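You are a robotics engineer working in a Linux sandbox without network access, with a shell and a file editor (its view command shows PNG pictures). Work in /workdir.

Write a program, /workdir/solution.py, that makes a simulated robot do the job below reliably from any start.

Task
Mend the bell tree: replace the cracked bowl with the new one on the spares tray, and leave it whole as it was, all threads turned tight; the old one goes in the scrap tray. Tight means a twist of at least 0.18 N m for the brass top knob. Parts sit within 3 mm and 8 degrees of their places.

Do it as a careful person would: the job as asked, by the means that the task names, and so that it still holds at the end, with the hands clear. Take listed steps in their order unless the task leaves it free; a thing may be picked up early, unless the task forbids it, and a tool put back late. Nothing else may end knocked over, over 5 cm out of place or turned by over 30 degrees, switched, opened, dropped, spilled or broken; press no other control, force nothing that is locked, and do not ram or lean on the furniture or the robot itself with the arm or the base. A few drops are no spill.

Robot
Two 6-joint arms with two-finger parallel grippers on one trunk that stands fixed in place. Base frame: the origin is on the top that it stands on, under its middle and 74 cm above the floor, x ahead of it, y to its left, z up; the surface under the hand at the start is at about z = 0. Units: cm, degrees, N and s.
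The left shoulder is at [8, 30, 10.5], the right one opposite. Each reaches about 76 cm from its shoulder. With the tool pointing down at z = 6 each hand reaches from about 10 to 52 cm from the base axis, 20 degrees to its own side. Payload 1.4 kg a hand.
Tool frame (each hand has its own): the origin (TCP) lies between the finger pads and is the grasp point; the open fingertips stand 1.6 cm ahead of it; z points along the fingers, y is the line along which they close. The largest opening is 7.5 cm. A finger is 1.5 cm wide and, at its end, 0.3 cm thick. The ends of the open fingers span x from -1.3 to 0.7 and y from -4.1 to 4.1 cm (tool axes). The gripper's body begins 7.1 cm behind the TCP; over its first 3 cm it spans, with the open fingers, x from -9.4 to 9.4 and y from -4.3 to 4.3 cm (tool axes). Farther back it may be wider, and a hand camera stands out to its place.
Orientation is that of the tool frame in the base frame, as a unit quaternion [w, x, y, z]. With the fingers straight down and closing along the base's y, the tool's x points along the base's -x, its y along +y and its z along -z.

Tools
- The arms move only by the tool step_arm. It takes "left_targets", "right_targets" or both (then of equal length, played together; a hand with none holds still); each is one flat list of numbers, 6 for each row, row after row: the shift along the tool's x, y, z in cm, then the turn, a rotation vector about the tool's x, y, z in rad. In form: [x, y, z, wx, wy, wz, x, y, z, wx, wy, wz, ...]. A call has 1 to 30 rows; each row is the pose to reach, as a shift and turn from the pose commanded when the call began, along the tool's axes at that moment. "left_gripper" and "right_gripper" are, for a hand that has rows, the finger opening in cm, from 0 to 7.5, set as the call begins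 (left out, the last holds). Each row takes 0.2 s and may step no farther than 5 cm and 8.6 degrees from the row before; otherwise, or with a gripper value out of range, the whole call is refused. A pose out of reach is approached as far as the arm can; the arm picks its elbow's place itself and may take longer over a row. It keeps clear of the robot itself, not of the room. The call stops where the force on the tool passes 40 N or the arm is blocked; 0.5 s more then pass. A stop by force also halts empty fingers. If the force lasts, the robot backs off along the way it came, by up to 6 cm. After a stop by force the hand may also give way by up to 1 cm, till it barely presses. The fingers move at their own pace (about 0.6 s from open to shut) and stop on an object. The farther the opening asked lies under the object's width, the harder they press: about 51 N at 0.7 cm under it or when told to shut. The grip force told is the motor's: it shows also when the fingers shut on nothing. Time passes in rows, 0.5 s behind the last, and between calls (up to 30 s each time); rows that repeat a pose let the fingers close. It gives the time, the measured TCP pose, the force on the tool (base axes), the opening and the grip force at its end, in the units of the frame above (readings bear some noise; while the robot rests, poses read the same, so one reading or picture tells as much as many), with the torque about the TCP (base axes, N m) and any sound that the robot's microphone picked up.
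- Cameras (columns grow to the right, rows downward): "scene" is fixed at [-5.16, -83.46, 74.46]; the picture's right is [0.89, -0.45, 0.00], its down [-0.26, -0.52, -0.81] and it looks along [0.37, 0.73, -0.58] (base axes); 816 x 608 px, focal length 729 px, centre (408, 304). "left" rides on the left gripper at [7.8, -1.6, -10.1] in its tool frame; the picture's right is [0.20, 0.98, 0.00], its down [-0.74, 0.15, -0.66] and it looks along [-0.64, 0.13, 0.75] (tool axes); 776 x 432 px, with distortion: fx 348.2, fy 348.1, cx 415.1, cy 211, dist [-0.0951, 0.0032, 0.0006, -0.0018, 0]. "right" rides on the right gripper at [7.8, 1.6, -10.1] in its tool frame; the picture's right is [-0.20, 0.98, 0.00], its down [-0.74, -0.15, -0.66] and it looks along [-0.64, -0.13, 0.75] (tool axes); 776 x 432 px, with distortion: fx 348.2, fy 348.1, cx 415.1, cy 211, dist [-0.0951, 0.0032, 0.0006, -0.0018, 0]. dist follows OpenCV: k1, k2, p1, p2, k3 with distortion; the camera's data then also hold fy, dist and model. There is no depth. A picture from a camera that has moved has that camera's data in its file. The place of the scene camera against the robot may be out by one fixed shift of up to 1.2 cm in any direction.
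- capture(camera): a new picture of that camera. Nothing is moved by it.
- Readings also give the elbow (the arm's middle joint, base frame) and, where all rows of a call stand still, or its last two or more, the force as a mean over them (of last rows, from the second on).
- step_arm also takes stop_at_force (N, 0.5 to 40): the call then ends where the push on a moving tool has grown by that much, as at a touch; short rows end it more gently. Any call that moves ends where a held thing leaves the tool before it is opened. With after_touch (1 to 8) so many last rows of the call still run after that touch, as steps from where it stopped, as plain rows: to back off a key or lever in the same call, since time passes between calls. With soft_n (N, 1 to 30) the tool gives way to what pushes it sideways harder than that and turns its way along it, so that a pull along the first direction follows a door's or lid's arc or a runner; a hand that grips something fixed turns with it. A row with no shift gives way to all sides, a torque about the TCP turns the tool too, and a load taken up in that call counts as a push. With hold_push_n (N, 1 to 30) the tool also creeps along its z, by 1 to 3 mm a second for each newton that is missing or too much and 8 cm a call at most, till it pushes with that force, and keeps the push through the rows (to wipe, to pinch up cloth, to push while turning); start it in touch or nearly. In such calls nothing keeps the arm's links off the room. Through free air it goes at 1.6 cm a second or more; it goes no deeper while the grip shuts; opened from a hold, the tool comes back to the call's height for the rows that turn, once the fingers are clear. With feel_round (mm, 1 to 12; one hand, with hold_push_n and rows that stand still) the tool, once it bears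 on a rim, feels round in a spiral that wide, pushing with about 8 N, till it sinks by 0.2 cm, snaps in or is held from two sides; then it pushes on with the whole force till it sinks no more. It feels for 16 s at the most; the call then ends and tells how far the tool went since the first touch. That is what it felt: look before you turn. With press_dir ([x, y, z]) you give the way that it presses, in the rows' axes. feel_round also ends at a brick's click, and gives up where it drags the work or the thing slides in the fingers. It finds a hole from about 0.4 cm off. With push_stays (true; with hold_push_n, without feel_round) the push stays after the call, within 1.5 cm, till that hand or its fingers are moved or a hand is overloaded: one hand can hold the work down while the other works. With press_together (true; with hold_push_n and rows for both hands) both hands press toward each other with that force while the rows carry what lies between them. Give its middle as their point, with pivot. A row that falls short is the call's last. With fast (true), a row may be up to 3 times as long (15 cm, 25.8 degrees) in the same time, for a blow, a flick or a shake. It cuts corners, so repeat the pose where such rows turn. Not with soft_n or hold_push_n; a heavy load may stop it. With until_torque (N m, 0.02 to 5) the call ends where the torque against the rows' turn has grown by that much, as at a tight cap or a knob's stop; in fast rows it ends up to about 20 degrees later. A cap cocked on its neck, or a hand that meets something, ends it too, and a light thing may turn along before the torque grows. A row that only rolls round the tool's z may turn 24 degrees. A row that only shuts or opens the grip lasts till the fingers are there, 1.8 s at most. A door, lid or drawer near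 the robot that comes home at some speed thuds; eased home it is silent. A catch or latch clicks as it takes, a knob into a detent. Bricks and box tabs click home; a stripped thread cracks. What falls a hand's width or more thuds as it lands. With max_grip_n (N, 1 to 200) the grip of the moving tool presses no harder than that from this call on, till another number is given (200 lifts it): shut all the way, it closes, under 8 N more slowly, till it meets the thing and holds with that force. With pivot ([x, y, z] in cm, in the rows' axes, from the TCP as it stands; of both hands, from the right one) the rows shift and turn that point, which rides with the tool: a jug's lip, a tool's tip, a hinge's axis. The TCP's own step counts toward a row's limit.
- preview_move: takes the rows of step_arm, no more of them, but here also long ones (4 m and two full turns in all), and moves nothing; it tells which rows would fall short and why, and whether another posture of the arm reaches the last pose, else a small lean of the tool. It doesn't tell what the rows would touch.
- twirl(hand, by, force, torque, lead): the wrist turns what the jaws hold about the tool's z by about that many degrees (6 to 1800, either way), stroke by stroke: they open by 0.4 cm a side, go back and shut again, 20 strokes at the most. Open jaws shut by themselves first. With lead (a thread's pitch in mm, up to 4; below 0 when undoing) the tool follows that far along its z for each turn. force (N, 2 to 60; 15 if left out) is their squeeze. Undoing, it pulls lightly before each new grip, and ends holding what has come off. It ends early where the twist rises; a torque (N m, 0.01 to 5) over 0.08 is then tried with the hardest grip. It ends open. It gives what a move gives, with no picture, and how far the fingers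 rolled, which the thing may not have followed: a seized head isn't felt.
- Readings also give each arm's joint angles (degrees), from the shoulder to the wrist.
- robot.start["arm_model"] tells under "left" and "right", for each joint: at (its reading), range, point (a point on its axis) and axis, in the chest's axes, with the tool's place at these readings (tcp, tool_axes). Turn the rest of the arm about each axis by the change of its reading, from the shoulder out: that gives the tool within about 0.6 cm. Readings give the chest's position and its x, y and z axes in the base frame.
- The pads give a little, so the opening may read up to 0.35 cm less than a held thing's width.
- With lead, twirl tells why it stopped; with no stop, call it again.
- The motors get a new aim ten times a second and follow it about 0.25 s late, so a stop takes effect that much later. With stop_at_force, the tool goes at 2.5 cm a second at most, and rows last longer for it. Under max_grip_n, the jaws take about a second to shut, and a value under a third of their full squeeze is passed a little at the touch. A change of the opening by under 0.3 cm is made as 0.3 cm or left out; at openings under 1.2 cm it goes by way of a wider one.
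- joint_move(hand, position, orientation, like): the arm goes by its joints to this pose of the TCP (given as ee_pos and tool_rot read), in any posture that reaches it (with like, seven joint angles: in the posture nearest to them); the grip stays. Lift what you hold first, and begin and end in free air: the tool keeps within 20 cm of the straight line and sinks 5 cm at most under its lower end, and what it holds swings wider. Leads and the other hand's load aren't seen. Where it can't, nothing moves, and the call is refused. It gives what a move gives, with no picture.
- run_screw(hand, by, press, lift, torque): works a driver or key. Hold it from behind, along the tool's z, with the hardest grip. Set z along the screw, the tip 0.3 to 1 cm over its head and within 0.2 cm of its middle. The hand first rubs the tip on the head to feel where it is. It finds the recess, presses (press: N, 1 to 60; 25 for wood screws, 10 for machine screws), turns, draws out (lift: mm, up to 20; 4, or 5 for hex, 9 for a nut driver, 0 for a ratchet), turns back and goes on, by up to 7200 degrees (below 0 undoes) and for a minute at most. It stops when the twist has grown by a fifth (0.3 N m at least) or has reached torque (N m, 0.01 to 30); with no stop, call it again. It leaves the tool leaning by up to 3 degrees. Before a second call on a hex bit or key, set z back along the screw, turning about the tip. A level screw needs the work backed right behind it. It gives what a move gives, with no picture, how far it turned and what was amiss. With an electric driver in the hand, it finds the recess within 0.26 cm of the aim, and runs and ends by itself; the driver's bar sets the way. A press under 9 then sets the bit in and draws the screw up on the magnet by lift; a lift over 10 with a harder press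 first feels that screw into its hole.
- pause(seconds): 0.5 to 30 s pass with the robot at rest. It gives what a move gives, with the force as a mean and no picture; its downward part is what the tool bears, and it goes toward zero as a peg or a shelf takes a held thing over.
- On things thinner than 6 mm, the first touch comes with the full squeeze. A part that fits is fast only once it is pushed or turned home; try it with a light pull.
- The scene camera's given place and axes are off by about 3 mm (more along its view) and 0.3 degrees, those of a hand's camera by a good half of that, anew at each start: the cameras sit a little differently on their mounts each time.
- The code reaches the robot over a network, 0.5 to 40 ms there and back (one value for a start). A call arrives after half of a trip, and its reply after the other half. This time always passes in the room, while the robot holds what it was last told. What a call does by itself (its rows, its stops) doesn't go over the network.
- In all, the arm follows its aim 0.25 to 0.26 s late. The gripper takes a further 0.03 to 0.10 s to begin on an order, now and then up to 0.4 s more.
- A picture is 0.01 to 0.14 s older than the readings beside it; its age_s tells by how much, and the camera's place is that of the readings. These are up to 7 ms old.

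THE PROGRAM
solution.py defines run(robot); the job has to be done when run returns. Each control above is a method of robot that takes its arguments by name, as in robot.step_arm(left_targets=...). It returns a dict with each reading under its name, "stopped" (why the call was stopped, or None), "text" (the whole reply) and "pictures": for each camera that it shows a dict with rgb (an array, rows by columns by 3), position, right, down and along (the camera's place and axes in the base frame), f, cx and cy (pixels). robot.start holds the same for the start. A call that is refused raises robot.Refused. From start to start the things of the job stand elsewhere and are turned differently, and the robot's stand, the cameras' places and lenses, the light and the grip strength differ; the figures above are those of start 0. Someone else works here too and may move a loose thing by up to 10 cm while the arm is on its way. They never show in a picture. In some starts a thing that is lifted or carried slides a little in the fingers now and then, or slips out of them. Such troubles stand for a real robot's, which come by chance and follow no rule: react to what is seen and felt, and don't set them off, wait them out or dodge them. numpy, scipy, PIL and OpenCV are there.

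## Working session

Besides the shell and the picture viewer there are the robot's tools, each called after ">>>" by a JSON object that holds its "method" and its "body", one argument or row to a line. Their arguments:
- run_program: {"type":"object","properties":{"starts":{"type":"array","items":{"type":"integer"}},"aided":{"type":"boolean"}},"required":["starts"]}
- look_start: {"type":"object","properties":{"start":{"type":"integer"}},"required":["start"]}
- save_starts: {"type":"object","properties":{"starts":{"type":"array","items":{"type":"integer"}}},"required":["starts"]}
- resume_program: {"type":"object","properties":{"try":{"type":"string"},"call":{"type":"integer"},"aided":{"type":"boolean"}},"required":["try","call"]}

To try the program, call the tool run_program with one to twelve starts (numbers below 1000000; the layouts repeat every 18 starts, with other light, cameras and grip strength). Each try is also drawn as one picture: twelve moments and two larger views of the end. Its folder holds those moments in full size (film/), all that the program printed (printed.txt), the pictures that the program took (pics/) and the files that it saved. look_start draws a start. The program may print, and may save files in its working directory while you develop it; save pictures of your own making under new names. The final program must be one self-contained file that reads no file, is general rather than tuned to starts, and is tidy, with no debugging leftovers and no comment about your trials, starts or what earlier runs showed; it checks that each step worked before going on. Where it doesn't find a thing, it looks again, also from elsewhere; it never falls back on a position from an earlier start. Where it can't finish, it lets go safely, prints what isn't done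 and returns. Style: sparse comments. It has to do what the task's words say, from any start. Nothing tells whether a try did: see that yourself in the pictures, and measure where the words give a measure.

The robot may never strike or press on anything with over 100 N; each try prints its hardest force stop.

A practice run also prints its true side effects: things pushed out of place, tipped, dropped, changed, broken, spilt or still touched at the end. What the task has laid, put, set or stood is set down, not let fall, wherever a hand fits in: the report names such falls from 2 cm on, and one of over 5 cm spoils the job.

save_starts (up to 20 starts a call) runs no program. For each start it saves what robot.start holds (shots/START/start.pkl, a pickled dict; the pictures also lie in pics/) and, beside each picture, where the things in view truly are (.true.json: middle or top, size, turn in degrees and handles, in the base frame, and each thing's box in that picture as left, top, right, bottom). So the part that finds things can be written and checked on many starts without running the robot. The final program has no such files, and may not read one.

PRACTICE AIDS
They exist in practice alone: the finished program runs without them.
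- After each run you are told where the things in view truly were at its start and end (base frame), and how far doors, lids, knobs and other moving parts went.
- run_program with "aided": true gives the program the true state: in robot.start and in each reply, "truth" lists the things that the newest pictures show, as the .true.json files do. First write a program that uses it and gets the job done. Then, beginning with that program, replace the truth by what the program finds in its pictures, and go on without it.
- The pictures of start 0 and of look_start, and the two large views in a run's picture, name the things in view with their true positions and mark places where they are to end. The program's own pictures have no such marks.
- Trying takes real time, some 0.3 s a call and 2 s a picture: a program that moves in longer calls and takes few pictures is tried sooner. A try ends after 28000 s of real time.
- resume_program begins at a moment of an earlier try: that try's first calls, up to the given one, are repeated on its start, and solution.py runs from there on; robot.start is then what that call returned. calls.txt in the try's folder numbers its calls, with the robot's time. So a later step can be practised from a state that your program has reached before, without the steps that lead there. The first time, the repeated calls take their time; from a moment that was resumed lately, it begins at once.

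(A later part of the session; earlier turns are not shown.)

```bash
cd /workdir/dev; sed -n 1,400p src/5_job.py
```

```text
GRIP = 30
TIGHT = 0.18
LOOKOUTS = [(20, 0), (27, 35), (27, 70), (20, -45), (34, -5), (36, 45), (33, -40), (36, -70), (20, 100)]


def sure(fit, score=0.5, hue=0.25):
    return fit.score > score and fit.hue > hue


def bare(view, spot):
    colour, seen = view.tint_at('table', spot + disc(3, 0.5))
    return seen.mean() > 0.5 and (colour[seen] > 0.5).mean() > 0.9


def off_middle(tray, P):
    return np.abs((P - tray.p) @ spin(tray.yaw))[..., :2].max(-1)


class Mender:
    def __init__(self, robot):
        self.robot = robot
        self.left, self.right = Hand(robot, 'left'), Hand(robot, 'right')
        self.stack = make_stack()
        self.parts, self.spots = list(self.stack), []
        self.spares = self.scrap = self.cracked = None
        self.shine = np.zeros(6)

    def other(self, hand):
        return self.right if hand is self.left else self.left

    def neighbours(self, part):
        return [other for other in self.parts if other is not part and other.place is not None]

    # Finding things

    def scene(self):
        view = View(self.robot.capture(camera='scene')['pictures']['scene'])
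        DEV.shot(None, view)  #DEV
        return view

    def sweep(self, hand, first=()):
        """Pictures of the table, taken one by one as they are asked for."""
        side = np.sign(hand.shoulder[1])
        return filter(None, map(hand.look_at, list(first) + [hand.shoulder + r * heading(side * yaw) for r, yaw in LOOKOUTS]))

    def tree_guesses(self):
        yield spot_tree(self.scene(), self.stack)
        for hand in (self.left, self.right):
            yaw = -55 * np.sign(hand.shoulder[1])
            hand.foot = None
            hand.travel(hand.shoulder + 17 * heading(yaw) + (OVER_TREE + 2) * UP, attitude(yaw, 40))
            yield spot_tree(hand.look(), self.stack)
        yield spot_tree(self.scene(), self.stack)

    def fit_tree(self, hand, height, reach):
        view = hand.look()
        if hand.part:
            view.hide_part(hand.part, *hand.loaded())
        wide = dict(depths=np.arange(-reach, reach + 0.1), rolls=(-0.06, 0, 0.06)) if reach > 1.5 else dict(sway=0.02)
        fit = locate(view, tree_shape(self.stack, height), hand.foot + height * UP, 'tree', reach, **wide)
        fit.view = view
        DEV.fit('tree', fit)  #DEV
        return fit if sure(fit, 0.55, 0.15) and angle(fit.axis, UP) < 12 else None

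    def face_tree(self, hand, R, z):
        places = [hand.foot + z * UP - back * ahead(R) for back in (6, 4, 2, 0)]
        hand.travel(next((p for p in places if hand.fits(p, R)), places[-1]), R)

    def find_tree(self, hand):
        for guess in self.tree_guesses():
            if guess is not None:
                hand.foot = guess
                self.face_tree(hand, attitude(hand.bearing(guess), 36), OVER_TREE + 1.5)
                fit = self.fit_tree(hand, 15, 4)
                if fit:
                    self.left.foot = self.right.foot = fit.p * FLAT
                    return
        raise Trouble('the bell tree was not found')

    def calibrate(self, hand, poses):
        """Finds the joints' offsets from views of the tree, which must stand upright and in one place in all."""
        def misfit(x):
            out = [x[:6] / 0.03, (x[6:] - guess) / 1.5]
            for q, p, axis in sights:
                here, turned = hand.chain(q + x[:6])[:2]
                out += [(here + turned @ p - np.r_[x[6:], 15]) / 0.08, (turned @ axis)[:2] / 0.008]
            return np.concatenate(out)

        guess, sights = hand.foot[:2], []
        for turn, back, z, lean in poses:
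            yaw = hand.bearing(hand.foot) + turn
            p, R = hand.foot + z * UP - back * heading(yaw), attitude(yaw, lean)
            if not hand.fits(p, R):
                continue
            hand.travel(p, R)
            fit = self.fit_tree(hand, 15, 2 if sights else 4)
            if fit:
                sights.append((hand.q, hand.R.T @ (fit.p - hand.p), hand.R.T @ fit.axis))
                if z < ROD_TOP:
                    self.note_shine(fit.view, fit.p - 15 * fit.axis, fit.axis)
                x = least_squares(misfit, np.r_[hand.offsets, guess], loss='soft_l1').x
                hand.set_offsets(x[:6])
                hand.foot = np.r_[x[6:], 0]
                DEV.log('calib', np.degrees(x[:6]), x[6:], np.sqrt(np.mean(misfit(x)[8:] ** 2)))  #DEV
        if len(sights) < 2:
            raise Trouble('the %s hand got no clear view of the tree' % hand.side)

    def note_shine(self, view, foot, axis):
        """The cracked bowl is tarnished: darker and greener than the sound ones."""
        shine = np.full(6, np.nan)
        for i, bowl in enumerate(self.stack[1:12:2]):
            P = surface(bowl.shape[0][1:4], foot + bowl.seat * axis, axis)
            out = (P - P.mean(0)) * FLAT
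            uv = view.project(P[out @ unit((view.C - foot) * FLAT) > 0.5 * np.linalg.norm(out, axis=1)])
            u, v = np.rint(uv[view.sees(uv)]).astype(int).T
            if len(u) > 40:
                shine[i] = np.log(np.mean(view.rgb[v, u] @ [1.0, 0, -1]).clip(1))
        if np.isfinite(shine).sum() >= 3:
            self.shine += np.nan_to_num(shine - np.nanmedian(shine))
        DEV.log('shine', shine, self.shine)  #DEV

    def find_tray(self, hand, tray, near=None):
        guess = near or spot_tray([self.scene()], tray)
        for view in self.sweep(hand, [guess.p] if guess else []):
            views = [view]
            fit = spot_tray(views, tray)
            if fit and fit.score < 0.68:
                views += filter(None, [hand.look_at(fit.p)])
                fit = spot_tray(views, tray)
            if fit:
                DEV.log(tray.name, fit)  #DEV
                return fit, views[-1]
        raise Trouble('the %s was not found' % tray.name)

    def free_spots(self, count):
        """Places on the bare table, well apart, for the left hand; of the nearest ones, the farthest comes first."""
        hand = self.left
        spots = np.array([hand.shoulder + r * heading(yaw) for r in (26.5, 34.5, 42.5) for yaw in range(-10, 91, 3)])
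        spots = spots[apart(spots, hand.foot) > 18]
        spots = spots[np.argsort(apart(spots, hand.foot) + apart(spots, hand.shoulder))]
        cells = spots[:, None] + disc(7, 1)
        table = np.zeros(cells.shape[:2])
        for n, view in enumerate(self.sweep(hand)):
            table = np.maximum(table, view.tint_at('table', cells)[0])
            chosen = []
            for spot in spots[(table > 0.5).mean(1) > 0.97 - 0.03 * max(n - 4, 0)]:
                if all(norm(spot - other) > 7.9 for other in chosen):
                    chosen.append(spot)
            if len(chosen) >= count and n >= 2:
                DEV.log('spots', *chosen)  #DEV
                return chosen[count - 1::-1] + chosen[count:]
        raise Trouble('there is no room on the table for the parts')

    def shared_spots(self, part):
        """Places on the bare table that both hands reach."""
        view, foot = self.scene(), (self.left.foot + self.right.foot) / 2
        for spot in sorted((foot + r * heading(yaw) for r in (12, 15, 18) for yaw in range(-120, 121, 15)), key=lambda p: abs(p[1])):
            if bare(view, spot) and all(self.stance(hand, part, spot) is not None for hand in (self.left, self.right)):
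                yield spot

    def floor(self, hand, p):
        if apart(p, hand.foot) < BASE[0][-1, 0]:
            return p * FLAT + BASE[0][-1, 1] * UP
        trays = ((self.spares, SPARES_TRAY), (self.scrap, SCRAP_TRAY))
        return p * FLAT + sum(kind.floor for tray, kind in trays if off_middle(tray, p) < kind.half) * UP

    def leads(self, hand, part):
        """Places where the part may lie, the likeliest first, each with the hand that is to look there."""
        near, size = part.place, part.width * max(part.width, part.height)
        if not part.fell:
            yield hand, near
        for ring in ([0], 11 * np.array([heading(yaw) for yaw in range(0, 360, 60)])):
            for seeker in (hand, self.other(hand)):
                if apart(near, seeker.shoulder) > 50 and seeker is not hand:
                    continue
                self.other(seeker).rest()
                known = [other.place for other in self.neighbours(part)]
                for view in filter(None, map(seeker.look_at, [near + by for by in ring])):
                    view.hide(np.vstack([surface(piece, seeker.foot, UP, 8) for piece in tree_shape(self.stack, 0)[1:]])[::3], 8)
                    found = [p * FLAT for p, area in blobs(view, part.tint, part.height / 2) if 0.2 < area / size < 1.8]
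                    for p in sorted(found, key=lambda p: apart(p, near)):
                        if apart(p, near) < 24 and all(apart(p, k) > 2.5 for k in known):
                            known.append(p)
                            DEV.log('NOTE lead', seeker.side, p)  #DEV
                            yield seeker, p

    # Taking and laying

    def stance(self, hand, part, p, axis=UP):
        """An attitude in which the hand fits in and meets nothing beside the part; a fallen one is met foot first."""
        def cost(R):
            tips = p + grid([-0.7, 0.7], [-part.width / 2 - 0.8, part.width / 2 + 0.8]) @ spin(course(ahead(R))).T
            room = [apart(tips, other.place).min() - other.width / 2 - 1.5 for other in self.neighbours(part)]
            for tray in (self.spares, self.scrap):
                rim = off_middle(tray, tips)
                room.append(4.8 - rim.max() if off_middle(tray, p) < 5.3 else np.abs(rim - 5.8).min() - 1)
            return angle(ahead(R), p * FLAT - hand.shoulder) / 90 + angle(R[:, 2], -axis) / 20 - 3 * np.minimum(room, 0).sum()

        yaws = hand.bearing(p) + np.arange(-105, 106, 15) if abs(axis[2]) > 0.9 else course(axis) + np.array([0, 180])
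        leans = (LEAN, 41, 50) if axis[2] > 0.9 else (48, 40, LEAN, 0, -20, -38)
        options = sorted((attitude(yaw, lean) for yaw in yaws for lean in leans), key=cost)
        for room in (7.0, 4.0):
            for at, R in (grip_pose(p, part, R) for R in options):
                if hand.fits(at, R, room) and hand.fits(at - 1.5 * ahead(R) + 2.5 * UP, R, room):
                    return R
        return None

    def fit_lying(self, hand, part, p, reach, axis=UP):
        fit = locate(hand.look(), part.shape, p - part.under(axis), part.tint, reach, axis,
                     np.arange(-int(reach), reach + 0.1), sway=0.02)
        fit.place = fit.p + part.under(axis)
        DEV.fit(part.name, fit)  #DEV
        return fit if sure(fit, 0.5, 0.4) and abs(fit.place[2] - p[2]) < 1.3 else None

    def hover(self, hand, part, p, axis):
        R = self.stance(hand, part, p, axis)
        if R is not None:
            hand.travel(*grip_pose(p + 3.5 * UP - 1.5 * ahead(R), part, R), grip=7.5)
        return R is not None

    def how_it_lies(self, hand, part, p):
        """The axis of a fallen part, from a look from aside and one from close by."""
        views = [hand.look_at(p, (55, -55, 30, -30, 0)), self.hover(hand, part, p, UP) and hand.look()]
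        if not any(views):
            return UP
        axis = fit_fallen([view for view in views if view], part, p).axis
        DEV.log('NOTE lies', axis, DEV.true(part.kind))  #DEV
        if axis[2] > 0.9:
            return UP
        return -axis if part.kind in ('spacer', 'collar') and axis @ (p - hand.shoulder) > 0 else axis

    def find(self, hand, part):
        """Brings an open hand over the part, and gives that hand and the part's axis."""
        for seeker, p in self.leads(hand, part):
            p = self.floor(seeker, p)
            axis = self.how_it_lies(seeker, part, p) if part.fell else UP
            for _ in range(3):
                fit = self.hover(seeker, part, p, axis) and self.fit_lying(seeker, part, p, 3, axis)
                if not fit:
                    break
                if apart(fit.place, p) < 1.2:
                    part.place = fit.place
                    return seeker, axis
                p = self.floor(seeker, fit.place)
        if part.fell:
            raise Trouble('%s was not found within reach' % part.name)
        part.fell = True
        return self.find(hand, part)

    def grasp(self, hand, part, foot, axis=UP):
        hand.fingers(0, wait=3, max_grip_n=GRIP)
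        hand.carry(part, foot - hand.R[:, 1] * (hand.R[:, 1] @ (foot - hand.p)), axis)
        return hand.holds(part)

    def lift(self, hand, part, axis):
        """Takes up the part that the hand hovers over; tells whether it came."""
        p, R = part.place, hand.aim[1]
        hand.follow([grip_pose(p + 3 * UP, part, R), grip_pose(p + 0.6 * UP, part, R)], pace=1.5,
                    grip=part.width + (1.0 if self.floor(hand, p)[2] else 1.8))
        fit = self.fit_lying(hand, part, p, 0.9, axis)
        if fit:
            hand.settle(*grip_pose(fit.place + (0.2 - part.bite) * (axis[2] < 0.9) * UP, part, R), tries=2)
            if self.grasp(hand, part, fit.p, axis) and hand.shift(3.5 * UP, pace=1.5) and hand.holds(part):
                return True
            part.fell = True
            hand.fingers(part.width + 1.8, wait=2)
        hand.move(*grip_pose(p + 4 * UP, part, R))
        return False

    def pick_up(self, hand, part):
        for _ in range(9):
            seeker, axis = self.find(hand, part)
            if self.lift(seeker, part, axis):
                if seeker is hand and (axis[2] > 0.9 or part is self.cracked):
                    part.place, part.fell = None, False
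                    return
                with suppress(Lost):
                    self.lay_out(seeker, part, seeker is not hand)
                self.other(hand).rest()
        raise Trouble('%s could not be picked up' % part.name)

    def fit_held(self, hand, part):
        """Looks how the part sits between the fingers."""
        if not hand.holds(part):
            raise Lost
        view = hand.look()
        p, axis = hand.loaded()
        fit = locate(view, part.shape, p, part.tint, 0.7, axis, sway=0.06)
        if not sure(fit, 0.68):
            fits = [locate(view, part.shape, p, part.tint, 1.5, rot(tip * hand.R[:, 1]) @ axis, (-1, 0, 1))
                    for tip in (-0.5, -0.25, 0, 0.25, 0.5)]
            fit = max([fit] + fits, key=lambda f: f.score - angle(f.axis, axis) / 300)
        DEV.fit('held', fit)  #DEV
        if sure(fit):
            hand.carry(part, fit.p, fit.axis)
        view.hide_part(part, *hand.loaded())
        return view

    def landing(self, hand, part, spot, yaws):
        """The pose in which the held part comes closest to standing on the spot, or None."""
        def cost(pose):
            tilt = angle(pose[1] @ hand.load[1], UP) * (part is not self.cracked)
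            return max(tilt - topple, 0) / 3 + tilt / 10 + pose[2] + angle(ahead(pose[1]), heading(yaws[0])) / 200 \
                + abs(angle(pose[1][:, 2], -UP) - LEAN) / 100

        topple, poses = np.degrees(np.arctan(part.width / part.height)) - 8, []
        for R in (attitude(yaw, lean) for yaw in yaws for lean in range(-68, 50, 4)):
            p = spot - part.under(R @ hand.load[1]) - R @ hand.load[0]
            short = max(-ground_clearance(p, R), 0)
            poses.append((p + short * UP, R, short))
        return next(((p, R, short) for p, R, short in sorted(poses, key=cost)[:40]
                     if hand.fits(p + 3 * UP, R, 5) and hand.fits(p, R, 5)), None)

    def set_down(self, hand, part, spot, yaws):
        landing = self.landing(hand, part, spot, yaws)
        if not landing:
            return False
        p, R, short = landing
        DEV.log('landing', p, course(ahead(R)), angle(R[:, 2], -UP), short, angle(R @ hand.load[1], UP))  #DEV
        if norm(rotvec(R @ hand.aim[1].T)) > 0.3:
            hand.travel(p + 4 * UP, R)
        hand.follow([(p + UP, R), (p + 0.4 * UP, R), (p, R)], pace=1.5)
        for _ in range(0 if short else 4):
            if hand.p[2] - hand.aim[0][2] < 0.3:
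                hand.shift(-0.3 * UP)
        foot, axis = hand.loaded()
        part.place, part.fell = (foot + part.under(axis)) * FLAT + spot * UP, short > 0.5 or angle(axis, UP) > 20
        if not hand.holds(part):
            raise Lost
        hand.move(hand.p, grip=part.width + 1.4, wait=3)
        hand.shift(3.5 * UP, pace=1.5)
        part.fell = part.fell or not self.fit_lying(hand, part, part.place, 1.5)
        return True

    def lay_out(self, hand, part, shared=False):
        taken = [other.place for other in self.neighbours(part)]
        for spot in self.shared_spots(part) if shared or hand is self.right else self.spots:
            R = self.stance(hand, part, spot) if all(apart(spot, p) > 6 for p in taken) else None
            if R is not None:
                part.place = spot
                hand.travel(*grip_pose(spot + 4 * UP, part, R))
                yaws = np.r_[course(ahead(R)), hand.bearing(spot) + np.array([85, -85])]
                if bare(self.fit_held(hand, part), spot) and self.set_down(hand, part, spot, yaws):
                    return
        raise Trouble('there is no room to lay %s down' % part.name)

    def discard(self, hand, part):
        for _ in range(4):
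            spot = self.scrap.p + SCRAP_TRAY.floor * UP
            R = self.stance(hand, part, spot)
            if R is None:
                break
            hand.travel(*grip_pose(spot + 4 * UP - 1.5 * ahead(R), part, R))
            fit = fit_tray([self.fit_held(hand, part)], SCRAP_TRAY, self.scrap.p, 1)
            DEV.log('scrap', fit)  #DEV
            if fit.score > 0.25 and apart(fit.p, self.scrap.p) < 1.5 and self.set_down(hand, part, spot, [course(ahead(R))]):
                self.scrap, view = self.find_tray(hand, SCRAP_TRAY, self.scrap)
                fit = fit_fallen([view], part, part.place)
                DEV.fit('scrapped', fit); DEV.log('in tray', off_middle(self.scrap, fit.p))  #DEV
                if not sure(fit, 0.45, 0.1) or off_middle(self.scrap, fit.p) > 4.5:
                    raise Lost
                return
            self.scrap = self.find_tray(hand, SCRAP_TRAY, self.scrap)[0]
        raise Trouble('the scrap tray is out of reach')

    # At the tree

    def work_attitude(self, hand):
        """The left hand works about square to the right one, so that their cameras complement each other."""
        yaw = hand.bearing(hand.foot)
        if hand is self.left:
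            yaw = np.clip(self.right.bearing(hand.foot) - 115, yaw, yaw + 15)
        options = [attitude(yaw, lean) for lean in range(LEAN, 50, 2)]
        return next((R for R in options if hand.solve(hand.foot + 25 * UP, R) is not None), options[-1])

    def watch(self):
        hand = self.right
        for turn in (0, -30, -55):
            for back, lean in ((15, 45), (13, 40), (12, 32)):
                R = attitude(hand.bearing(hand.foot) + turn, lean)
                p = hand.foot + 18 * UP - back * ahead(R)
                if norm(p - hand.aim[0]) < 1:
                    return
                if hand.fits(p, R):
                    return hand.travel(p, R, grip=7.5)
        raise Trouble('the right hand finds no place to watch from')

    def sight_tree(self, hand, height, go):
        """Takes up a viewpoint by calling go, and gives the tree's fit; seeks it anew if it is not where it was."""
        for _ in range(4):
            go()
            fit = self.fit_tree(hand, height, 1.2) or self.fit_tree(hand, height, 4)
            if not fit:
                self.find_tree(hand)
            elif apart(fit.p, hand.foot) > 0.8:
                hand.foot = fit.p * FLAT
            else:
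                return fit
        raise Trouble('the tree does not look as it should')
```

```bash
cd /workdir/dev; sed -n 400,760p src/5_job.py
```

```text
    def approach(self, hand):
        return self.sight_tree(hand, ROD_TOP, lambda: self.face_tree(hand, self.work_attitude(hand), OVER_TREE - 0.5))

    def side_view(self, height):
        return self.sight_tree(self.right, height, self.watch)

    def level_of(self, part):
        """The height at which the right hand sees the part on the rod, or None."""
        tree = self.side_view(part.seat)
        upward = unit(np.cross(np.cross(tree.p - tree.view.C, UP), tree.p - tree.view.C))
        fits = [locate(tree.view, part.shape, tree.p, part.tint, 0.3, tree.axis, sway=0.05)]
        if not sure(fits[0], 0.62, 0.35):
            fits += [locate(tree.view, part.shape, tree.p + rise * tree.axis, part.tint, 0.8, tree.axis, rolls=(-0.3, 0, 0.3))
                     for rise in np.arange(0.8, ROD_TOP - part.seat + 0.5)]
        fit = max(fits, key=lambda f: f.score * (0.5 + f.hue))
        DEV.fit('seated', fit)  #DEV
        DEV.log('seat off', part.name, (fit.p - tree.p) @ upward / upward[2], fit.score, fit.hue)  #DEV
        return part.seat + (fit.p - tree.p) @ upward / upward[2] if sure(fit, 0.5, 0.3) else None

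    def trace(self, hand, part):
        """Lets go of the part and looks where it has got to; tells whether that is its seat."""
        was = hand.p * FLAT
        hand.move(hand.p - hand.trim, hand.R, grip=part.width + 1.8, wait=3)
        if part in self.stack:
            self.stack.remove(part)
        level = None
        if apart(was, hand.foot) < 3:
            hand.move(hand.aim[0] * FLAT + max(hand.aim[0][2], OVER_TREE - 0.5) * UP, self.work_attitude(hand))
            level = self.level_of(part)
        if level is None:
            DEV.log('NOTE fell', part.name)  #DEV
            part.place, part.fell = was, True
            return False
        part.place, part.level = None, part.seat if level < part.seat + 0.27 else level
        self.stack.append(part)
        return part.level == part.seat

    def reach_for(self, hand, part):
        """Brings the open fingers round a part on the rod, and gives the place of its foot."""
        for _ in range(3):
            foot, R = self.approach(hand).p * FLAT, self.work_attitude(hand)
            over = grip_pose(foot + (ROD_TOP + 2) * UP, part, R)
            hand.follow([over, grip_pose(foot + (part.level + 0.3) * UP, part, R)], pace=2.5, grip=part.width + 2.6)
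            fit = self.fit_tree(hand, part.level, 1.2)
            if fit:
                hand.settle(*grip_pose(fit.p, part, R), tries=2)
                return fit.p
            hand.move(*over)
        raise Trouble('%s is not to be seen on the tree' % part.name)

    def comes_alone(self, hand, foot):
        """With the top part lifted a little from foot: whether the next one has stayed, rather than cling to it."""
        below, part = self.stack[-2:]
        view = hand.look()
        view.hide_part(part, *hand.loaded())
        stayed, came = (locate(view, below.shape, p + (below.level - part.level) * UP, below.tint, 0.3, sway=0.04)
                        for p in (foot, hand.loaded()[0]))
        DEV.fit('stayed', stayed); DEV.fit('came', came)  #DEV
        return stayed.score * stayed.hue > 0.7 * came.score * came.hue

    def take_off(self, hand, part):
        foot = self.reach_for(hand, part)
        for _ in range(25):
            if not (self.grasp(hand, part, foot) and hand.shift(1.6 * UP, pace=0.9) and hand.holds(part)):
                raise Lost
            if self.comes_alone(hand, foot):
                if not (hand.move(*grip_pose(foot * FLAT + (ROD_TOP + 1.2) * UP, part, hand.aim[1]), pace=0.9) and hand.holds(part)):
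                    raise Lost
                return
            DEV.log('NOTE clings')  #DEV
            hand.shift(-1.6 * UP, pace=0.9)
            hand.fingers(part.width + 1.2, wait=2)
        raise Trouble('%s does not come off alone' % part.name)

    def sight_rod(self, view, tip):
        """Corrects the rod's tip sideways in the picture: by the whole tree, then by the rod itself."""
        top, aside = self.stack[-1], unit(np.cross(tip.p - view.C, UP))
        fit = locate(view, tree_shape(self.stack, ROD_TOP), tip.p, 'tree', 0.6, tip.axis, sway=0.01)
        if not sure(fit, 0.5, 0.15):
            return False
        tip.p = tip.p + aside * (aside @ (fit.p - tip.p))
        rod = raised(rod_shape(max(top.level + top.height, ROD_TOP - 4)), -ROD_TOP)
        fit = refine(view, rod, tip.p, tip.axis, 0.1, 0.002, (1.4, 1, 0.7))
        if fit.score > 0.4:
            tip.p = tip.p + aside * (aside @ (fit.p - tip.p))
        return True

    def sight_hole(self, part, tips):
        """Updates the left hand's load from both cameras, each trusted across its line of sight; False without the rod in view."""
        left = self.left
        near, far = self.fit_held(left, part), self.right.look()
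        foot, axis = left.loaded()
        over = tips[1].p - tips[0].p
        hide_fingers(far, left.p + over, left.R, left.gap, [np.sign((far.C - left.p) @ left.R[:, 1])])
        fit = locate(far, part.shape, foot + over, part.tint, 0.6, axis, sway=0.06)
        far.hide_part(part, fit.p, fit.axis)
        if not any([self.sight_rod(near, tips[0]), self.sight_rod(far, tips[1])]):
            return False
        DEV.fit('far', fit)  #DEV
        sights = [(near, foot, axis, tips[0], 7)] + [(far, fit.p, fit.axis, tips[1], 50)] * int(fit.score > 0.45)
        weight, offsets, tilts = np.zeros((3, 3)), np.zeros(3), np.zeros(3)
        for view, p, a, tip, doubt in sights:
            along = unit(tip.p - view.C)
            W = np.linalg.inv(np.eye(3) + doubt ** 2 * np.outer(along, along) + 9 * np.outer(UP, UP))
            weight += W
            offsets += W @ (p + part.hole * a - tip.p)
            tilts += W @ (a - tip.axis)
        offset, axis = np.linalg.solve(weight, offsets), unit(UP + np.linalg.solve(weight, tilts) * FLAT)
        DEV.log('hole', offset, np.degrees(axis[:2]), 'each', *[p + part.hole * a - t.p for _, p, a, t, _ in sights], 'tips', tips[0].p, tips[1].p, 'TRUE', [t for t in DEV.true(part.kind, 'stand') if t[2][2] > 19 or t[1] > 10])  #DEV
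        left.carry(part, tips[0].p + offset - part.hole * axis, axis)
        return True

    def upright(self, hand):
        """The attitude near the present one that holds the load upright over the rod."""
        R = hand.aim[1]
        tilt = np.cross(R @ hand.load[1], UP)
        options = [rot(k * tilt) @ R for k in (1, 0.7, 0.4) if norm(tilt) > 0.03]
        return next((A for A in options if hand.solve(hand.foot + (ROD_TOP + 1.5) * UP - A @ hand.load[0], A) is not None), R)

    def line_up(self, part, tips):
        """Brings the part's bore just over the rod; False if the rod is not where it was."""
        hand, height = self.left, part.hole + 0.65
        R = self.upright(hand)
        hand.move(tips[0].p + 0.8 * UP - R @ hand.load[0], R, pace=2)
        for n in range(6):
            if not self.sight_hole(part, tips):
                return False
            offset = hand.bore() - tips[0].p
            if n and offset[2] < 0.95 and norm(offset * FLAT) < 0.25 and angle(hand.loaded()[1], UP) < 4:
                break
            if norm(offset * FLAT) < 0.5:
                height = 0.65
            R = self.upright(hand)
            hand.settle(tips[0].p + height * UP - R @ hand.aim[1].T @ (hand.bore() - hand.p), R, tries=1, pace=0.6)
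        return True

    def creep(self, target):
        """Brings the bore down to the target in short steps, steering out the drift that the joints' friction causes."""
        hand = self.left
        for _ in range(10):
            miss = target - hand.bore()
            if miss[2] > -0.08 and norm(miss * FLAT) < 0.05:
                break
            hand.shift(0.8 * miss * FLAT + max(miss[2], -0.17) * UP)
        DEV.log('crept', _, miss, [t for t in DEV.true(hand.part.kind, 'stand') if t[2][2] > 19 or t[1] > 10])  #DEV

    def lower(self, part, by, pace):
        """Lowers the part along the rod, stirring it if it catches; tells whether it got there."""
        hand = self.left
        goal, R = hand.aim[0] - by * UP, hand.aim[1]
        bottom = hand.p[2] - by
        hand.move(goal, pace=pace)
        for radius in (0.25, 0.5):
            if hand.p[2] - bottom > 0.35 and hand.holds(part):
                DEV.log('stir', radius, hand.p[2] - bottom)  #DEV
                hand.follow([(goal + radius * heading(a), R) for a in range(0, 450, 45)] + [(goal, R)])
        if not hand.holds(part):
            raise Lost
        return hand.p[2] - bottom < 0.35

    def thread(self, part, level):
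        """Slides the held part down the rod till its foot is at that level."""
        def to_go():
            return (hand.loaded()[0] - tips[0].p)[2] + ROD_TOP - level

        hand, in_line = self.left, False
        for n in range(15):
            if n % 3 == 0 or not in_line:
                tips = [self.approach(hand), self.side_view(ROD_TOP)]
            in_line = self.line_up(part, tips)
            if in_line:
                self.creep(tips[0].p + 0.2 * UP + min(0.08 * n, 0.16) * heading(137 * n))
                going = self.lower(part, min(to_go() + 0.15, 0.85), 0.25)
                for by in (1.2, 2.5, 2.5, 2.5, 2.5):
                    if going and to_go() > 0.3:
                        going = self.lower(part, min(to_go() + 0.1, by), 0.7)
                DEV.log('over seat', to_go())  #DEV
                if to_go() < 0.35:
                    return
        raise Trouble('%s does not go on the rod' % part.name)

    def put_on(self, hand, part):
        self.thread(part, part.seat + 0.6 * (part.kind == 'knob'))
        if part.kind == 'knob':
            self.screw_down(part)
        if not self.trace(hand, part):
            raise Lost

    # The knob

    def knob_range(self, knob, foot):
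        def fits(turn):
            return self.left.fits(*grip_pose(foot * FLAT + (knob.seat + 1.2) * UP, knob, attitude(yaw + turn, LEAN)))

        yaw = self.left.bearing(foot)
        return [yaw + next(filter(fits, side * np.arange(60, 10, -5)), side * 10) for side in (-1, 1)]

    def swing(self, knob, foot, start, end, step=13):
        return [grip_pose(foot, knob, attitude(yaw, LEAN)) for yaw in np.linspace(start, end, int(abs(end - start) / step) + 2)]

    def regrip(self, knob, foot, yaw):
        """Opens the fingers and swings them back round the knob."""
        hand = self.left
        hand.follow(self.swing(knob, foot, course(ahead(hand.aim[1])), yaw, 20), swing=24, grip=4.2)
        hand.trim = np.clip(hand.trim + 0.4 * (hand.aim[0] - hand.p), -0.6, 0.6) * UP

    def comes_away(self, z):
        """With the hand pulling on the knob: whether it has left the height z."""
        hand = self.left
        if hand.p[2] - z < 0.25:
            return False
        hand.shift(0.5 * UP, pace=0.3)
        DEV.log('rise', hand.p[2] - z)  #DEV
        return hand.p[2] - z > 0.65

    def unscrew(self, hand, knob):
        """Ends with the knob in the hand, clear of the rod."""
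        foot = self.reach_for(hand, knob)
        low, high = self.knob_range(knob, foot)
        undone, turns = 10 * (knob.level - knob.seat), 0
        while turns < 16:
            at = foot + np.clip(turns, 0, max(6 - undone, 0)) / 10 * UP
            self.regrip(knob, at, low)
            z = hand.p[2]
            pull = self.swing(knob, at + 0.7 * UP, high, high) if undone + turns > 4.2 else []
            done = hand.follow([hand.aim] + self.swing(knob, at, low, high) + pull, swing=24, grip=0,
                               max_grip_n=GRIP if 0 < turns < 8 else 200)
            DEV.log('undo', turns, hand.p[2] - z, DEV.true('knob', 'stand'))  #DEV
            if not done or abs(hand.gap - 2.5) > 0.3:
                raise Lost
            if pull and self.comes_away(z):
                hand.carry(knob, at + (hand.p[2] - z) * UP, UP)
                hand.follow(self.swing(knob, at + 1.2 * UP, high, (low + high) / 2))
                return
            turns += (high - low) / 360
        raise Trouble('the knob does not come off')

    def tighten(self, knob, foot, start, end):
        """Turns on step by step, pressing the stand to the table; tells whether the twist has stayed well over TIGHT."""
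        def twist(at, yaw):
            hand.move(*grip_pose(at, knob, attitude(yaw, LEAN)), wait=2)
            DEV.log('tighten', yaw, hand.torque[2], np.degrees(rotvec(hand.R @ hand.aim[1].T)[2]), DEV.true('knob', 'stand'), 'T')  #DEV
            return hand.torque[2]

        hand, yaws, surplus = self.left, np.arange(start - 4, end, -4), 0
        for _ in range(4):
            self.regrip(knob, foot, start)
            friction = max(np.median([twist(foot, yaw) for yaw in yaws[:4]]), 0.03)
            hand.fingers(0, wait=2, max_grip_n=200)
            twists = [0]
            for yaw in yaws[4:]:
                twists.append(twist(foot - 0.4 * UP, yaw) - friction)
                surplus += max(np.median(twists[-3:]) - TIGHT, 0)
                if surplus > 1.2:
                    break
            hand.move(hand.p - hand.trim, hand.R)
            DEV.log('NOTE twist', np.median(twists[-3:]), surplus)  #DEV
            if surplus > 1.2 or np.median(twists) < TIGHT / 2:
                break
        return surplus > 0.6

    def screw_down(self, knob):
        """Starts with the knob held on the rod's end."""
        hand = self.left
        foot = hand.loaded()[0]
        low, high = self.knob_range(knob, foot)
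        hand.move(hand.p - hand.trim, grip=4.2, wait=3)
        turns = misses = 0
        while turns < 10 and misses < 3:
            at = foot - min(0.1 * turns, 0.6) * UP
            self.regrip(knob, at, high)
            hand.fingers(0, max_grip_n=GRIP)
            free = hand.follow(self.swing(knob, at - 0.15 * (turns < 1.5) * UP, high, low)[1:], swing=24, until_torque=0.16)
            turns += max(high - course(ahead(hand.R)), 30) / 360
            misses = 0 if hand.holds(knob) else misses + 1
            DEV.log('do', turns, free, hand.p[2], DEV.true('knob', 'stand'))  #DEV
            start = min(high, (low + high) / 2 + 48)
            if not free and not misses and self.tighten(knob, at, start, max(low, start - 84)):
                return
        raise Lost

    # The job

    def survey(self):
        self.left.anchor()
        self.right.anchor()
        self.find_tree(self.left)
        self.calibrate(self.left, [(0, 2, 25.5, 34), (40, 2, 25, 40), (-45, 2, 25, 42), (-45, 11, 14, 35), (-15, 10, 16, 25)])
        self.spares, view = self.find_tray(self.left, SPARES_TRAY)
        self.spots = self.free_spots(6)
        self.calibrate(self.right, [(0, 14, 19, 42), (-35, 12, 15, 30), (0, 4, 25, 35)])
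        self.scrap = self.find_tray(self.right, SCRAP_TRAY)[0]
        self.watch()
        index = 1 + 2 * int(self.shine.argmin())
        self.cracked, new = self.stack[index], make_stack()[index]
        brass = [patch for patch in blobs(view, 'brass', 1.5) if off_middle(self.spares, patch[0]) < 5]
        new.name, new.place = 'the new bowl', max(brass, key=lambda patch: patch[1], default=[self.spares.p])[0]
        self.parts.insert(index, new)

    def transfer(self, hand, part, deliver):
        """Takes the part from wherever it is and delivers it; starts over if it gets away."""
        for _ in range(7):
            try:
                if part in self.stack:
                    (self.unscrew if part.kind == 'knob' else self.take_off)(hand, part)
                    self.stack.remove(part)
                else:
                    self.pick_up(hand, part)
                return deliver(hand, part)
            except Lost:
                DEV.log('NOTE lost', traceback.format_exc().split('\n')[-4:-3])  #DEV
                self.trace(hand, part)
        raise Trouble('%s keeps getting away' % part.name)

    def steps(self):
        if not self.cracked:  #DEV
            yield 'looking the job over', self.survey  #DEV
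        #FINAL yield 'looking the job over', self.survey
        above = self.parts[self.parts.index(self.cracked) + 1:]
        for part in above[::-1]:
            if self.cracked in self.stack and part in self.stack:  #DEV
              yield 'taking off ' + part.name, self.transfer, self.left, part, self.lay_out  #DEV
            #FINAL yield 'taking off ' + part.name, self.transfer, self.left, part, self.lay_out
        if self.cracked in self.stack:  #DEV
            yield 'scrapping the cracked bowl', self.transfer, self.right, self.cracked, self.discard  #DEV
        #FINAL yield 'scrapping the cracked bowl', self.transfer, self.right, self.cracked, self.discard
        for part in self.parts:
            if part not in self.stack and part is not self.cracked:
                yield 'putting on ' + part.name, self.transfer, self.left, part, self.put_on

    def withdraw(self):
        for hand in (self.left, self.right):
            if hand.part and hand.holds(hand.part):
                with suppress(Trouble, Lost, self.robot.Refused):
                    self.lay_out(hand, hand.part)
            with suppress(Trouble, self.robot.Refused):
                hand.rest()


def run(robot):
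    robot = DEV.wrap(robot)  #DEV
    job = DEV.resume(robot) or Mender(robot)  #DEV
    #FINAL job = Mender(robot)
    if DEV.experiment(job): return  #DEV
    for name, step, *args in job.steps():
        DEV.step(name, job)  #DEV
        try:
            step(*args)
        except (Trouble, robot.Refused) as trouble:
            DEV.log(traceback.format_exc())  #DEV
            print('Not done: %s, and all that follows (%s).' % (name, trouble))
            break
    else:
        print('The bell tree is mended.')
    DEV.step('end')  #DEV
    job.withdraw()
```

```bash
cd /workdir/dev; cat z_dev.py; echo ------; cat x_cling.py; echo -----; cat MODE RESUME; echo ----; cat x_inj.py
```

```text
import pickle, time, os, copy, traceback
np.set_printoptions(precision=2, suppress=True, linewidth=200, legacy='1.25')
class Dev:
    def __init__(self):
        self.budget = 400; self.shots = []; self.f = None; self.truth = []; self.tag = ''; self.calls = 0; self.t = 0; self.t0 = time.time()
    def wrap(self, robot):
        dev = self
        class W:
            def __getattr__(s, name):
                f = getattr(robot, name)
                if name in ('start', 'Refused'): return f
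                def g(**k):
                    dev.calls += 1
                    try: r = f(**k)
                    except robot.Refused as e:
                        dev.log('REFUSED', name, e); raise
                    if r.get('truth'): dev.truth = [t for t in r['truth'] if 'centre' in t and 'size' in t]
                    if dev.t == 0: dev.t_step = r.get('time_s', 0)
                    dev.t = r.get('time_s', dev.t)
                    if dev.t - dev.t_step > dev.budget * (2.6 if 'knob' in dev.tag else 1) or os.path.exists('/workdir/dev/STOP'): raise SystemError('budget ' + dev.tag)
                    if name == 'preview_move': dev.log('    preview', r['text'][:300].replace('\n', ' | '))
                    return r
                return g
            def __reduce__(s): return (int, ())
        return W()
    def log(self, *a):
        if self.f is None: self.f = open('log.txt', 'a')
        a = [round(float(x), 2) if isinstance(x, (float, np.floating)) else x for x in a]
        print('[%d %.0f %ds]' % (self.calls, self.t, time.time() - self.t0), *a, file=self.f, flush=True)
    def shot(self, hand, view):
        n = len(self.shots); view.n = n
        self.shots.append(dict(n=n, tag=self.tag, side=hand.side if hand else 'scene', C=view.C, R=view.R, f=view.f, c=view.c, dist=view.dist, truth=self.truth, call=self.calls,
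                               **(dict(p=hand.p, Rt=hand.R, gap=hand.gap, q=hand.q, foot=hand.foot) if hand else {})))
        self.log('  shot', n, hand.side if hand else 'scene', self.tag); self.dump()
    def moved(self, h, aim, reply):
        extra = [l for l in reply['text'].split('\n') if not l.startswith(('time_s', 'left_', 'right_', 'chest', 'left joints allow', 'right joints allow'))]
        self.log('    mv', h.side[0], aim[0], 'err', h.p - aim[0], np.degrees(rotvec(h.R @ aim[1].T)).round(1), 'F', np.array(reply[h.side + '_contact_force']), 'Tz', h.torque[2], 'gap', h.gap, h.squeeze, *extra)
    def fit(self, what, f):
        self.log('  fit', what, f.p, np.degrees(f.axis[:2]).round(1), 'score', f.score, 'hue', getattr(f, 'hue', -1), 'sup', f.support)
    def true(self, *names):
        return [(t['name'][:7], t['size'][1], t['centre'], t['yaw'], t['tilt']) for t in self.truth if any(n in t['name'] for n in names) and not (t['name'] == 'bowl' and t['size'][1] > 5)]
    def step(self, tag, job=None):
        self.tag = tag; self.log('==', tag, self.true('stand', 'knob', 'bowl', 'spacer', 'collar', 'tray'))
        self.t_step = self.t
        if job is not None:
            self.module(); pickle.dump(job, open('ck%d.pkl' % self.calls, 'wb'))
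    def module(self):
        import sys, types
        if __name__ not in sys.modules:
            m = types.ModuleType(__name__); m.__dict__.update(globals()); sys.modules[__name__] = m
    def resume(self, robot):
        if robot.start.get('time_s', 1) == 0: return None
        self.module(); job = pickle.load(open(open('/workdir/dev/RESUME').read().strip(), 'rb'))
        job.robot = job.left.robot = job.right.robot = robot
        self.t_step = 1e9
        if not hasattr(job, 'parts'):
            fresh = make_stack(); job.spots = [p.place * FLAT for p in job.loose if p.place is not None]
            job.parts = sorted(job.stack + job.loose, key=lambda p: p.seat); job.parts.insert(8, job.cracked)
            for p in job.parts:
                f = [f for f in fresh if f.seat == p.seat][0]; p.level, p.fell, p.tilts = p.seat, False, f.tilts
            job.parts[7].place = job.spares.p
        return job
    def experiment(self, job):
        if 'experiment' in globals(): return experiment(job)
    def dump(self):
        pickle.dump(self.shots, open('shots.pkl', 'wb'))
DEV = Dev()
------


def experiment(job):
    h = job.left; DEV.budget = 2000
    part = job.stack[-1]
    h.read(job.robot.start); h.resync()
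    foot = np.array([23.4, 5.79, 18.04])
    h.carry(part, foot + 1.41 * UP, UP)
    p, R = h.aim
    mode = open('/workdir/dev/MODE').read().split()
    for m in mode:
        if m == 'wiggle':
            h.follow([(p + 0.5 * heading(a), R) for a in range(0, 450, 45)] + [(p, R)])
        if m == 'rock':
            h.follow([(p, rot(k * R[:, 1]) @ R) for k in (0.15, -0.15, 0)])
        if m == 'shake':
            h.follow([(p + k * UP, R) for k in (-1, 1, -1, 1, 0)], swing=24)
        if m == 'press':
            h.follow([(p - 2.2 * UP, R)] * 3 + [(p, R)], pace=0.9)
        if m == 'twist':
            h.follow([grip_pose(foot - 0.4 * UP, part, spin(a) @ R) for a in (0, 0, 15, -15, 0)] + [(p, R)], pace=0.9)
        DEV.log('NOTE', m, job.comes_alone(h, foot), DEV.true('collar', 'bowl', 'stand'))
    return True
-----
wiggle rock shake press twist
/workdir/runs/014_start43/ck114.pkl
----


_follow = Hand.follow
INJ = {}
def follow(self, stops, **o):
    part = self.part
    todo = INJ.get(DEV.tag)
    if part and todo and 'grip' not in o and self.holds(part):
        kind, h = todo[0]
        foot = self.loaded()[0]
        on_rod = apart(foot, self.foot) < 2
        up = stops[0][0][2] - self.aim[0][2]
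        lifted = foot[2] - (part.level if on_rod else 0)
        go = None
        if kind == 'lift' and on_rod == ('on' not in DEV.tag.split()) and (lifted + up > h or len(stops) > 3 and apart(stops[-1][0], self.aim[0]) > 5):
            go = [(self.aim[0] + (h - lifted) * UP, self.aim[1])]
        if kind == 'carry' and len(stops) > 3 and apart(stops[-1][0], self.aim[0]) > 12:
            i = min(range(len(stops)), key=lambda i: abs(apart(stops[i][0], self.foot) - h))
            go = stops[:i + 1]
        if go:
            todo.pop(0)
            _follow(self, go, pace=1.5 if kind == 'lift' else 4)
            _follow(self, [self.aim], grip=part.width + 0.8, wait=3)
            _follow(self, [self.aim], wait=10)
            self.robot.capture(camera='scene'); self.robot.capture(camera=self.side)
            DEV.shots += [dict(n=len(DEV.shots), side='scene'), dict(n=len(DEV.shots) + 1, side=self.side)]
            DEV.log('NOTE inject', kind, h, DEV.true(part.kind))
            self.part = part
            self.resync()
            return False
    return _follow(self, stops, **o)
Hand.follow = follow

def experiment(job):
    x, y = job.robot.start['left_ee_pos'][:2]
    rng = np.random.default_rng(int(abs(x * 1e4 + y * 1e2)))
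    DEV.budget = 700
    INJ['taking off bowl 6'] = [('lift', rng.uniform(2.6, 3.4)), ('lift', rng.uniform(3.6, 4.4))]
    for n in ('spacer 5', 'the collar', 'the knob', 'the new bowl'):
        INJ['putting on ' + n] = [('lift', rng.uniform(2, 3.4))]
    k = rng.integers(4)
    if k < 3:
        INJ['taking off ' + ('the knob', 'the collar', 'spacer 6')[k]] = [('lift', rng.uniform(2.4, 3.3) + 2 * (k == 2))]
    if rng.random() < 0.5:
        INJ['scrapping the cracked bowl'] = [('carry', 9)]
    else:
        INJ['putting on bowl 6'] = [('carry', 14)]
    DEV.log('plan', INJ)
```

>>> {"method": "resume_program", "body": {
  "try": "014_start43",
  "call": 124,
  "aided": true
}}

```text
start 43: the program ran to its end; ended at 200 s after 10 calls; force stops 0; side effects: tree collar is still touched; picture: runs/017_start43/film.png
truly, at the start (base frame, cm): bell tree stand middle [23.1, 5.8, 10.1], turned -129.0 degrees; bowl middle [23.1, 5.8, 4.6], turned -129.0 degrees; bowl middle [23.1, 5.8, 7.1], turned -129.0 degrees; bowl middle [23.1, 5.8, 9.6], turned -129.0 degrees; bowl middle [30.3, 33.2, 1.5], turned 22.0 degrees; bowl middle [23.1, 5.8, 14.6], turned -129.0 degrees; bowl middle [23.1, 5.8, 17.0], turned -129.0 degrees; brass top knob middle [23.1, 5.8, 20.2], turned -129.0 degrees; cracked bowl middle [23.1, 5.8, 12.1], turned -129.0 degrees; scrap tray top [28.9, -12.9, 0.4], turned -99.0 degrees; bell tree leaflet middle [53.7, -25.5, 13.3], turned -93.0 degrees; spares tray middle [28.7, 30.8, 0.6], turned -97.0 degrees; scrap tray middle [28.9, -12.9, 1.3], turned -99.0 degrees; blue t-shirt middle [48.7, 8.1, 3.2], its own corners (two of the hem, then the upper outer ends) [[56.6, 8.5, 0.1], [49.4, 7.7, 0.1], [43.8, 17.9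, 0.1], [54.2, 0.4, 0.1]], the middle of its top edge [40.3, 10.3, 0.5], 20% lying open
truly, at the end (base frame, cm): bell tree stand middle [23.1, 5.8, 10.1], turned -129.0 degrees; bowl middle [23.1, 5.8, 4.6], turned -129.0 degrees; bowl middle [23.1, 5.8, 7.1], turned -129.0 degrees; bowl middle [23.1, 5.8, 9.6], turned -129.0 degrees; bowl middle [30.3, 33.2, 1.5], turned 22.0 degrees; bowl middle [23.1, 5.8, 14.6], turned -129.0 degrees; wooden spacer middle [23.1, 5.8, 16.6], turned -129.0 degrees; bowl middle [23.0, 5.9, 18.7], turned -131.0 degrees; red collar middle [23.1, 5.9, 20.0], turned -131.0 degrees; brass top knob middle [37.6, 43.3, 1.3], turned -83.0 degrees; cracked bowl middle [23.1, 5.8, 12.1], turned -129.0 degrees; scrap tray top [28.9, -12.9, 0.4], turned -99.0 degrees; scrap tray middle [28.9, -12.9, 1.3], turned -99.0 degrees; blue t-shirt middle [48.7, 8.1, 3.2], its own corners (two of the hem, then the upper outer ends) [[56.6, 8.5, 0.1], [49.4, 7.7, 0.1], [43.8, 17.9, 0.1], [54.2, 0.4, 0.1]], the middle of its top edge [40.3, 10.3, 0.5], 20% lying open; spares tray middle [28.7, 30.8, 0.6], turned -97.0 degrees; bell tree leaflet middle [53.7, -25.5, 13.3], turned -93.0 degrees
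```

```bash
cd /workdir/runs/017_start43; grep -E "NOTE|mv " log.txt | cut -c1-420
```

```text
[1 190 466s]     mv l [23.18  6.12 21.56] err [ 0.03 -0.06  0.09] [ 0.1  0.3 -0.3] F [ 1.8 -0.8  0.3] Tz -0.02 gap 2.12 29.9
[2 190 467s] NOTE wiggle False [('bell tr', 12.4, [23.1, 5.8, 10.1], -129.0, 0), ('bowl', 4.8, [30.3, 33.2, 1.5], 22.0, 0), ('bowl', 4.4, [23.1, 5.8, 14.6], -129.0, 0), ('bowl', 4.0, [23.1, 5.9, 18.6], -130.0, 1), ('red col', 2.1, [23.1, 5.9, 19.9], -130.0, 1), ('cracked', 4.8, [23.1, 5.8, 12.1], -129.0, 0)]
[3 192 474s]     mv l [23.18  6.12 21.56] err [ 0.02 -0.01  0.11] [-0.4 -0.4 -0.3] F [0.3 0.1 0.4] Tz -0.06 gap 2.12 30.1
[4 192 474s] NOTE rock False [('bell tr', 12.4, [23.1, 5.8, 10.1], -129.0, 0), ('bowl', 4.8, [30.3, 33.2, 1.5], 22.0, 0), ('bowl', 4.4, [23.1, 5.8, 14.6], -129.0, 0), ('bowl', 4.0, [23.1, 5.9, 18.6], -130.0, 1), ('red col', 2.1, [23.1, 5.9, 20.0], -130.0, 1), ('cracked', 4.8, [23.1, 5.8, 12.1], -129.0, 0)]
[5 194 479s]     mv l [23.18  6.12 21.56] err [-0.04 -0.05  0.03] [-0.2  0.  -0.3] F [ 2.  -2.9  1.4] Tz -0.01 gap 2.12 29.9
[6 194 480s] NOTE shake False [('bell tr', 12.4, [23.1, 5.8, 10.1], -129.0, 0), ('bowl', 4.8, [30.3, 33.2, 1.5], 22.0, 0), ('bowl', 4.4, [23.1, 5.8, 14.6], -129.0, 0), ('bowl', 4.0, [23.0, 5.9, 18.5], -130.0, 1), ('red col', 2.1, [23.1, 5.9, 19.9], -130.0, 1), ('cracked', 4.8, [23.1, 5.8, 12.1], -129.0, 0)]
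[7 197 491s]     mv l [23.18  6.12 21.56] err [-0.06 -0.04  0.13] [-0.4 -0.2 -0.2] F [-0.4  1.9 -4.8] Tz -0.02 gap 2.12 30.3
[8 197 492s] NOTE press False [('bell tr', 12.4, [23.1, 5.8, 10.1], -129.0, 0), ('bowl', 4.8, [30.3, 33.2, 1.5], 22.0, 0), ('bowl', 4.4, [23.1, 5.8, 14.6], -129.0, 0), ('bowl', 4.0, [23.1, 5.9, 18.7], -130.0, 1), ('red col', 2.1, [23.1, 5.9, 20.0], -130.0, 1), ('cracked', 4.8, [23.1, 5.8, 12.1], -129.0, 0)]
[9 200 514s]     mv l [23.18  6.12 21.56] err [-0.03 -0.05  0.14] [-0.3  0.1 -0.2] F [-0.8  2.5 -4.4] Tz -0.06 gap 2.12 29.3
[10 200 514s] NOTE twist False [('bell tr', 12.4, [23.1, 5.8, 10.1], -129.0, 0), ('bowl', 4.8, [30.3, 33.2, 1.5], 22.0, 0), ('bowl', 4.4, [23.1, 5.8, 14.6], -129.0, 0), ('bowl', 4.0, [23.0, 5.9, 18.7], -131.0, 1), ('red col', 2.1, [23.1, 5.9, 20.0], -131.0, 1), ('cracked', 4.8, [23.1, 5.8, 12.1], -129.0, 0)]
```

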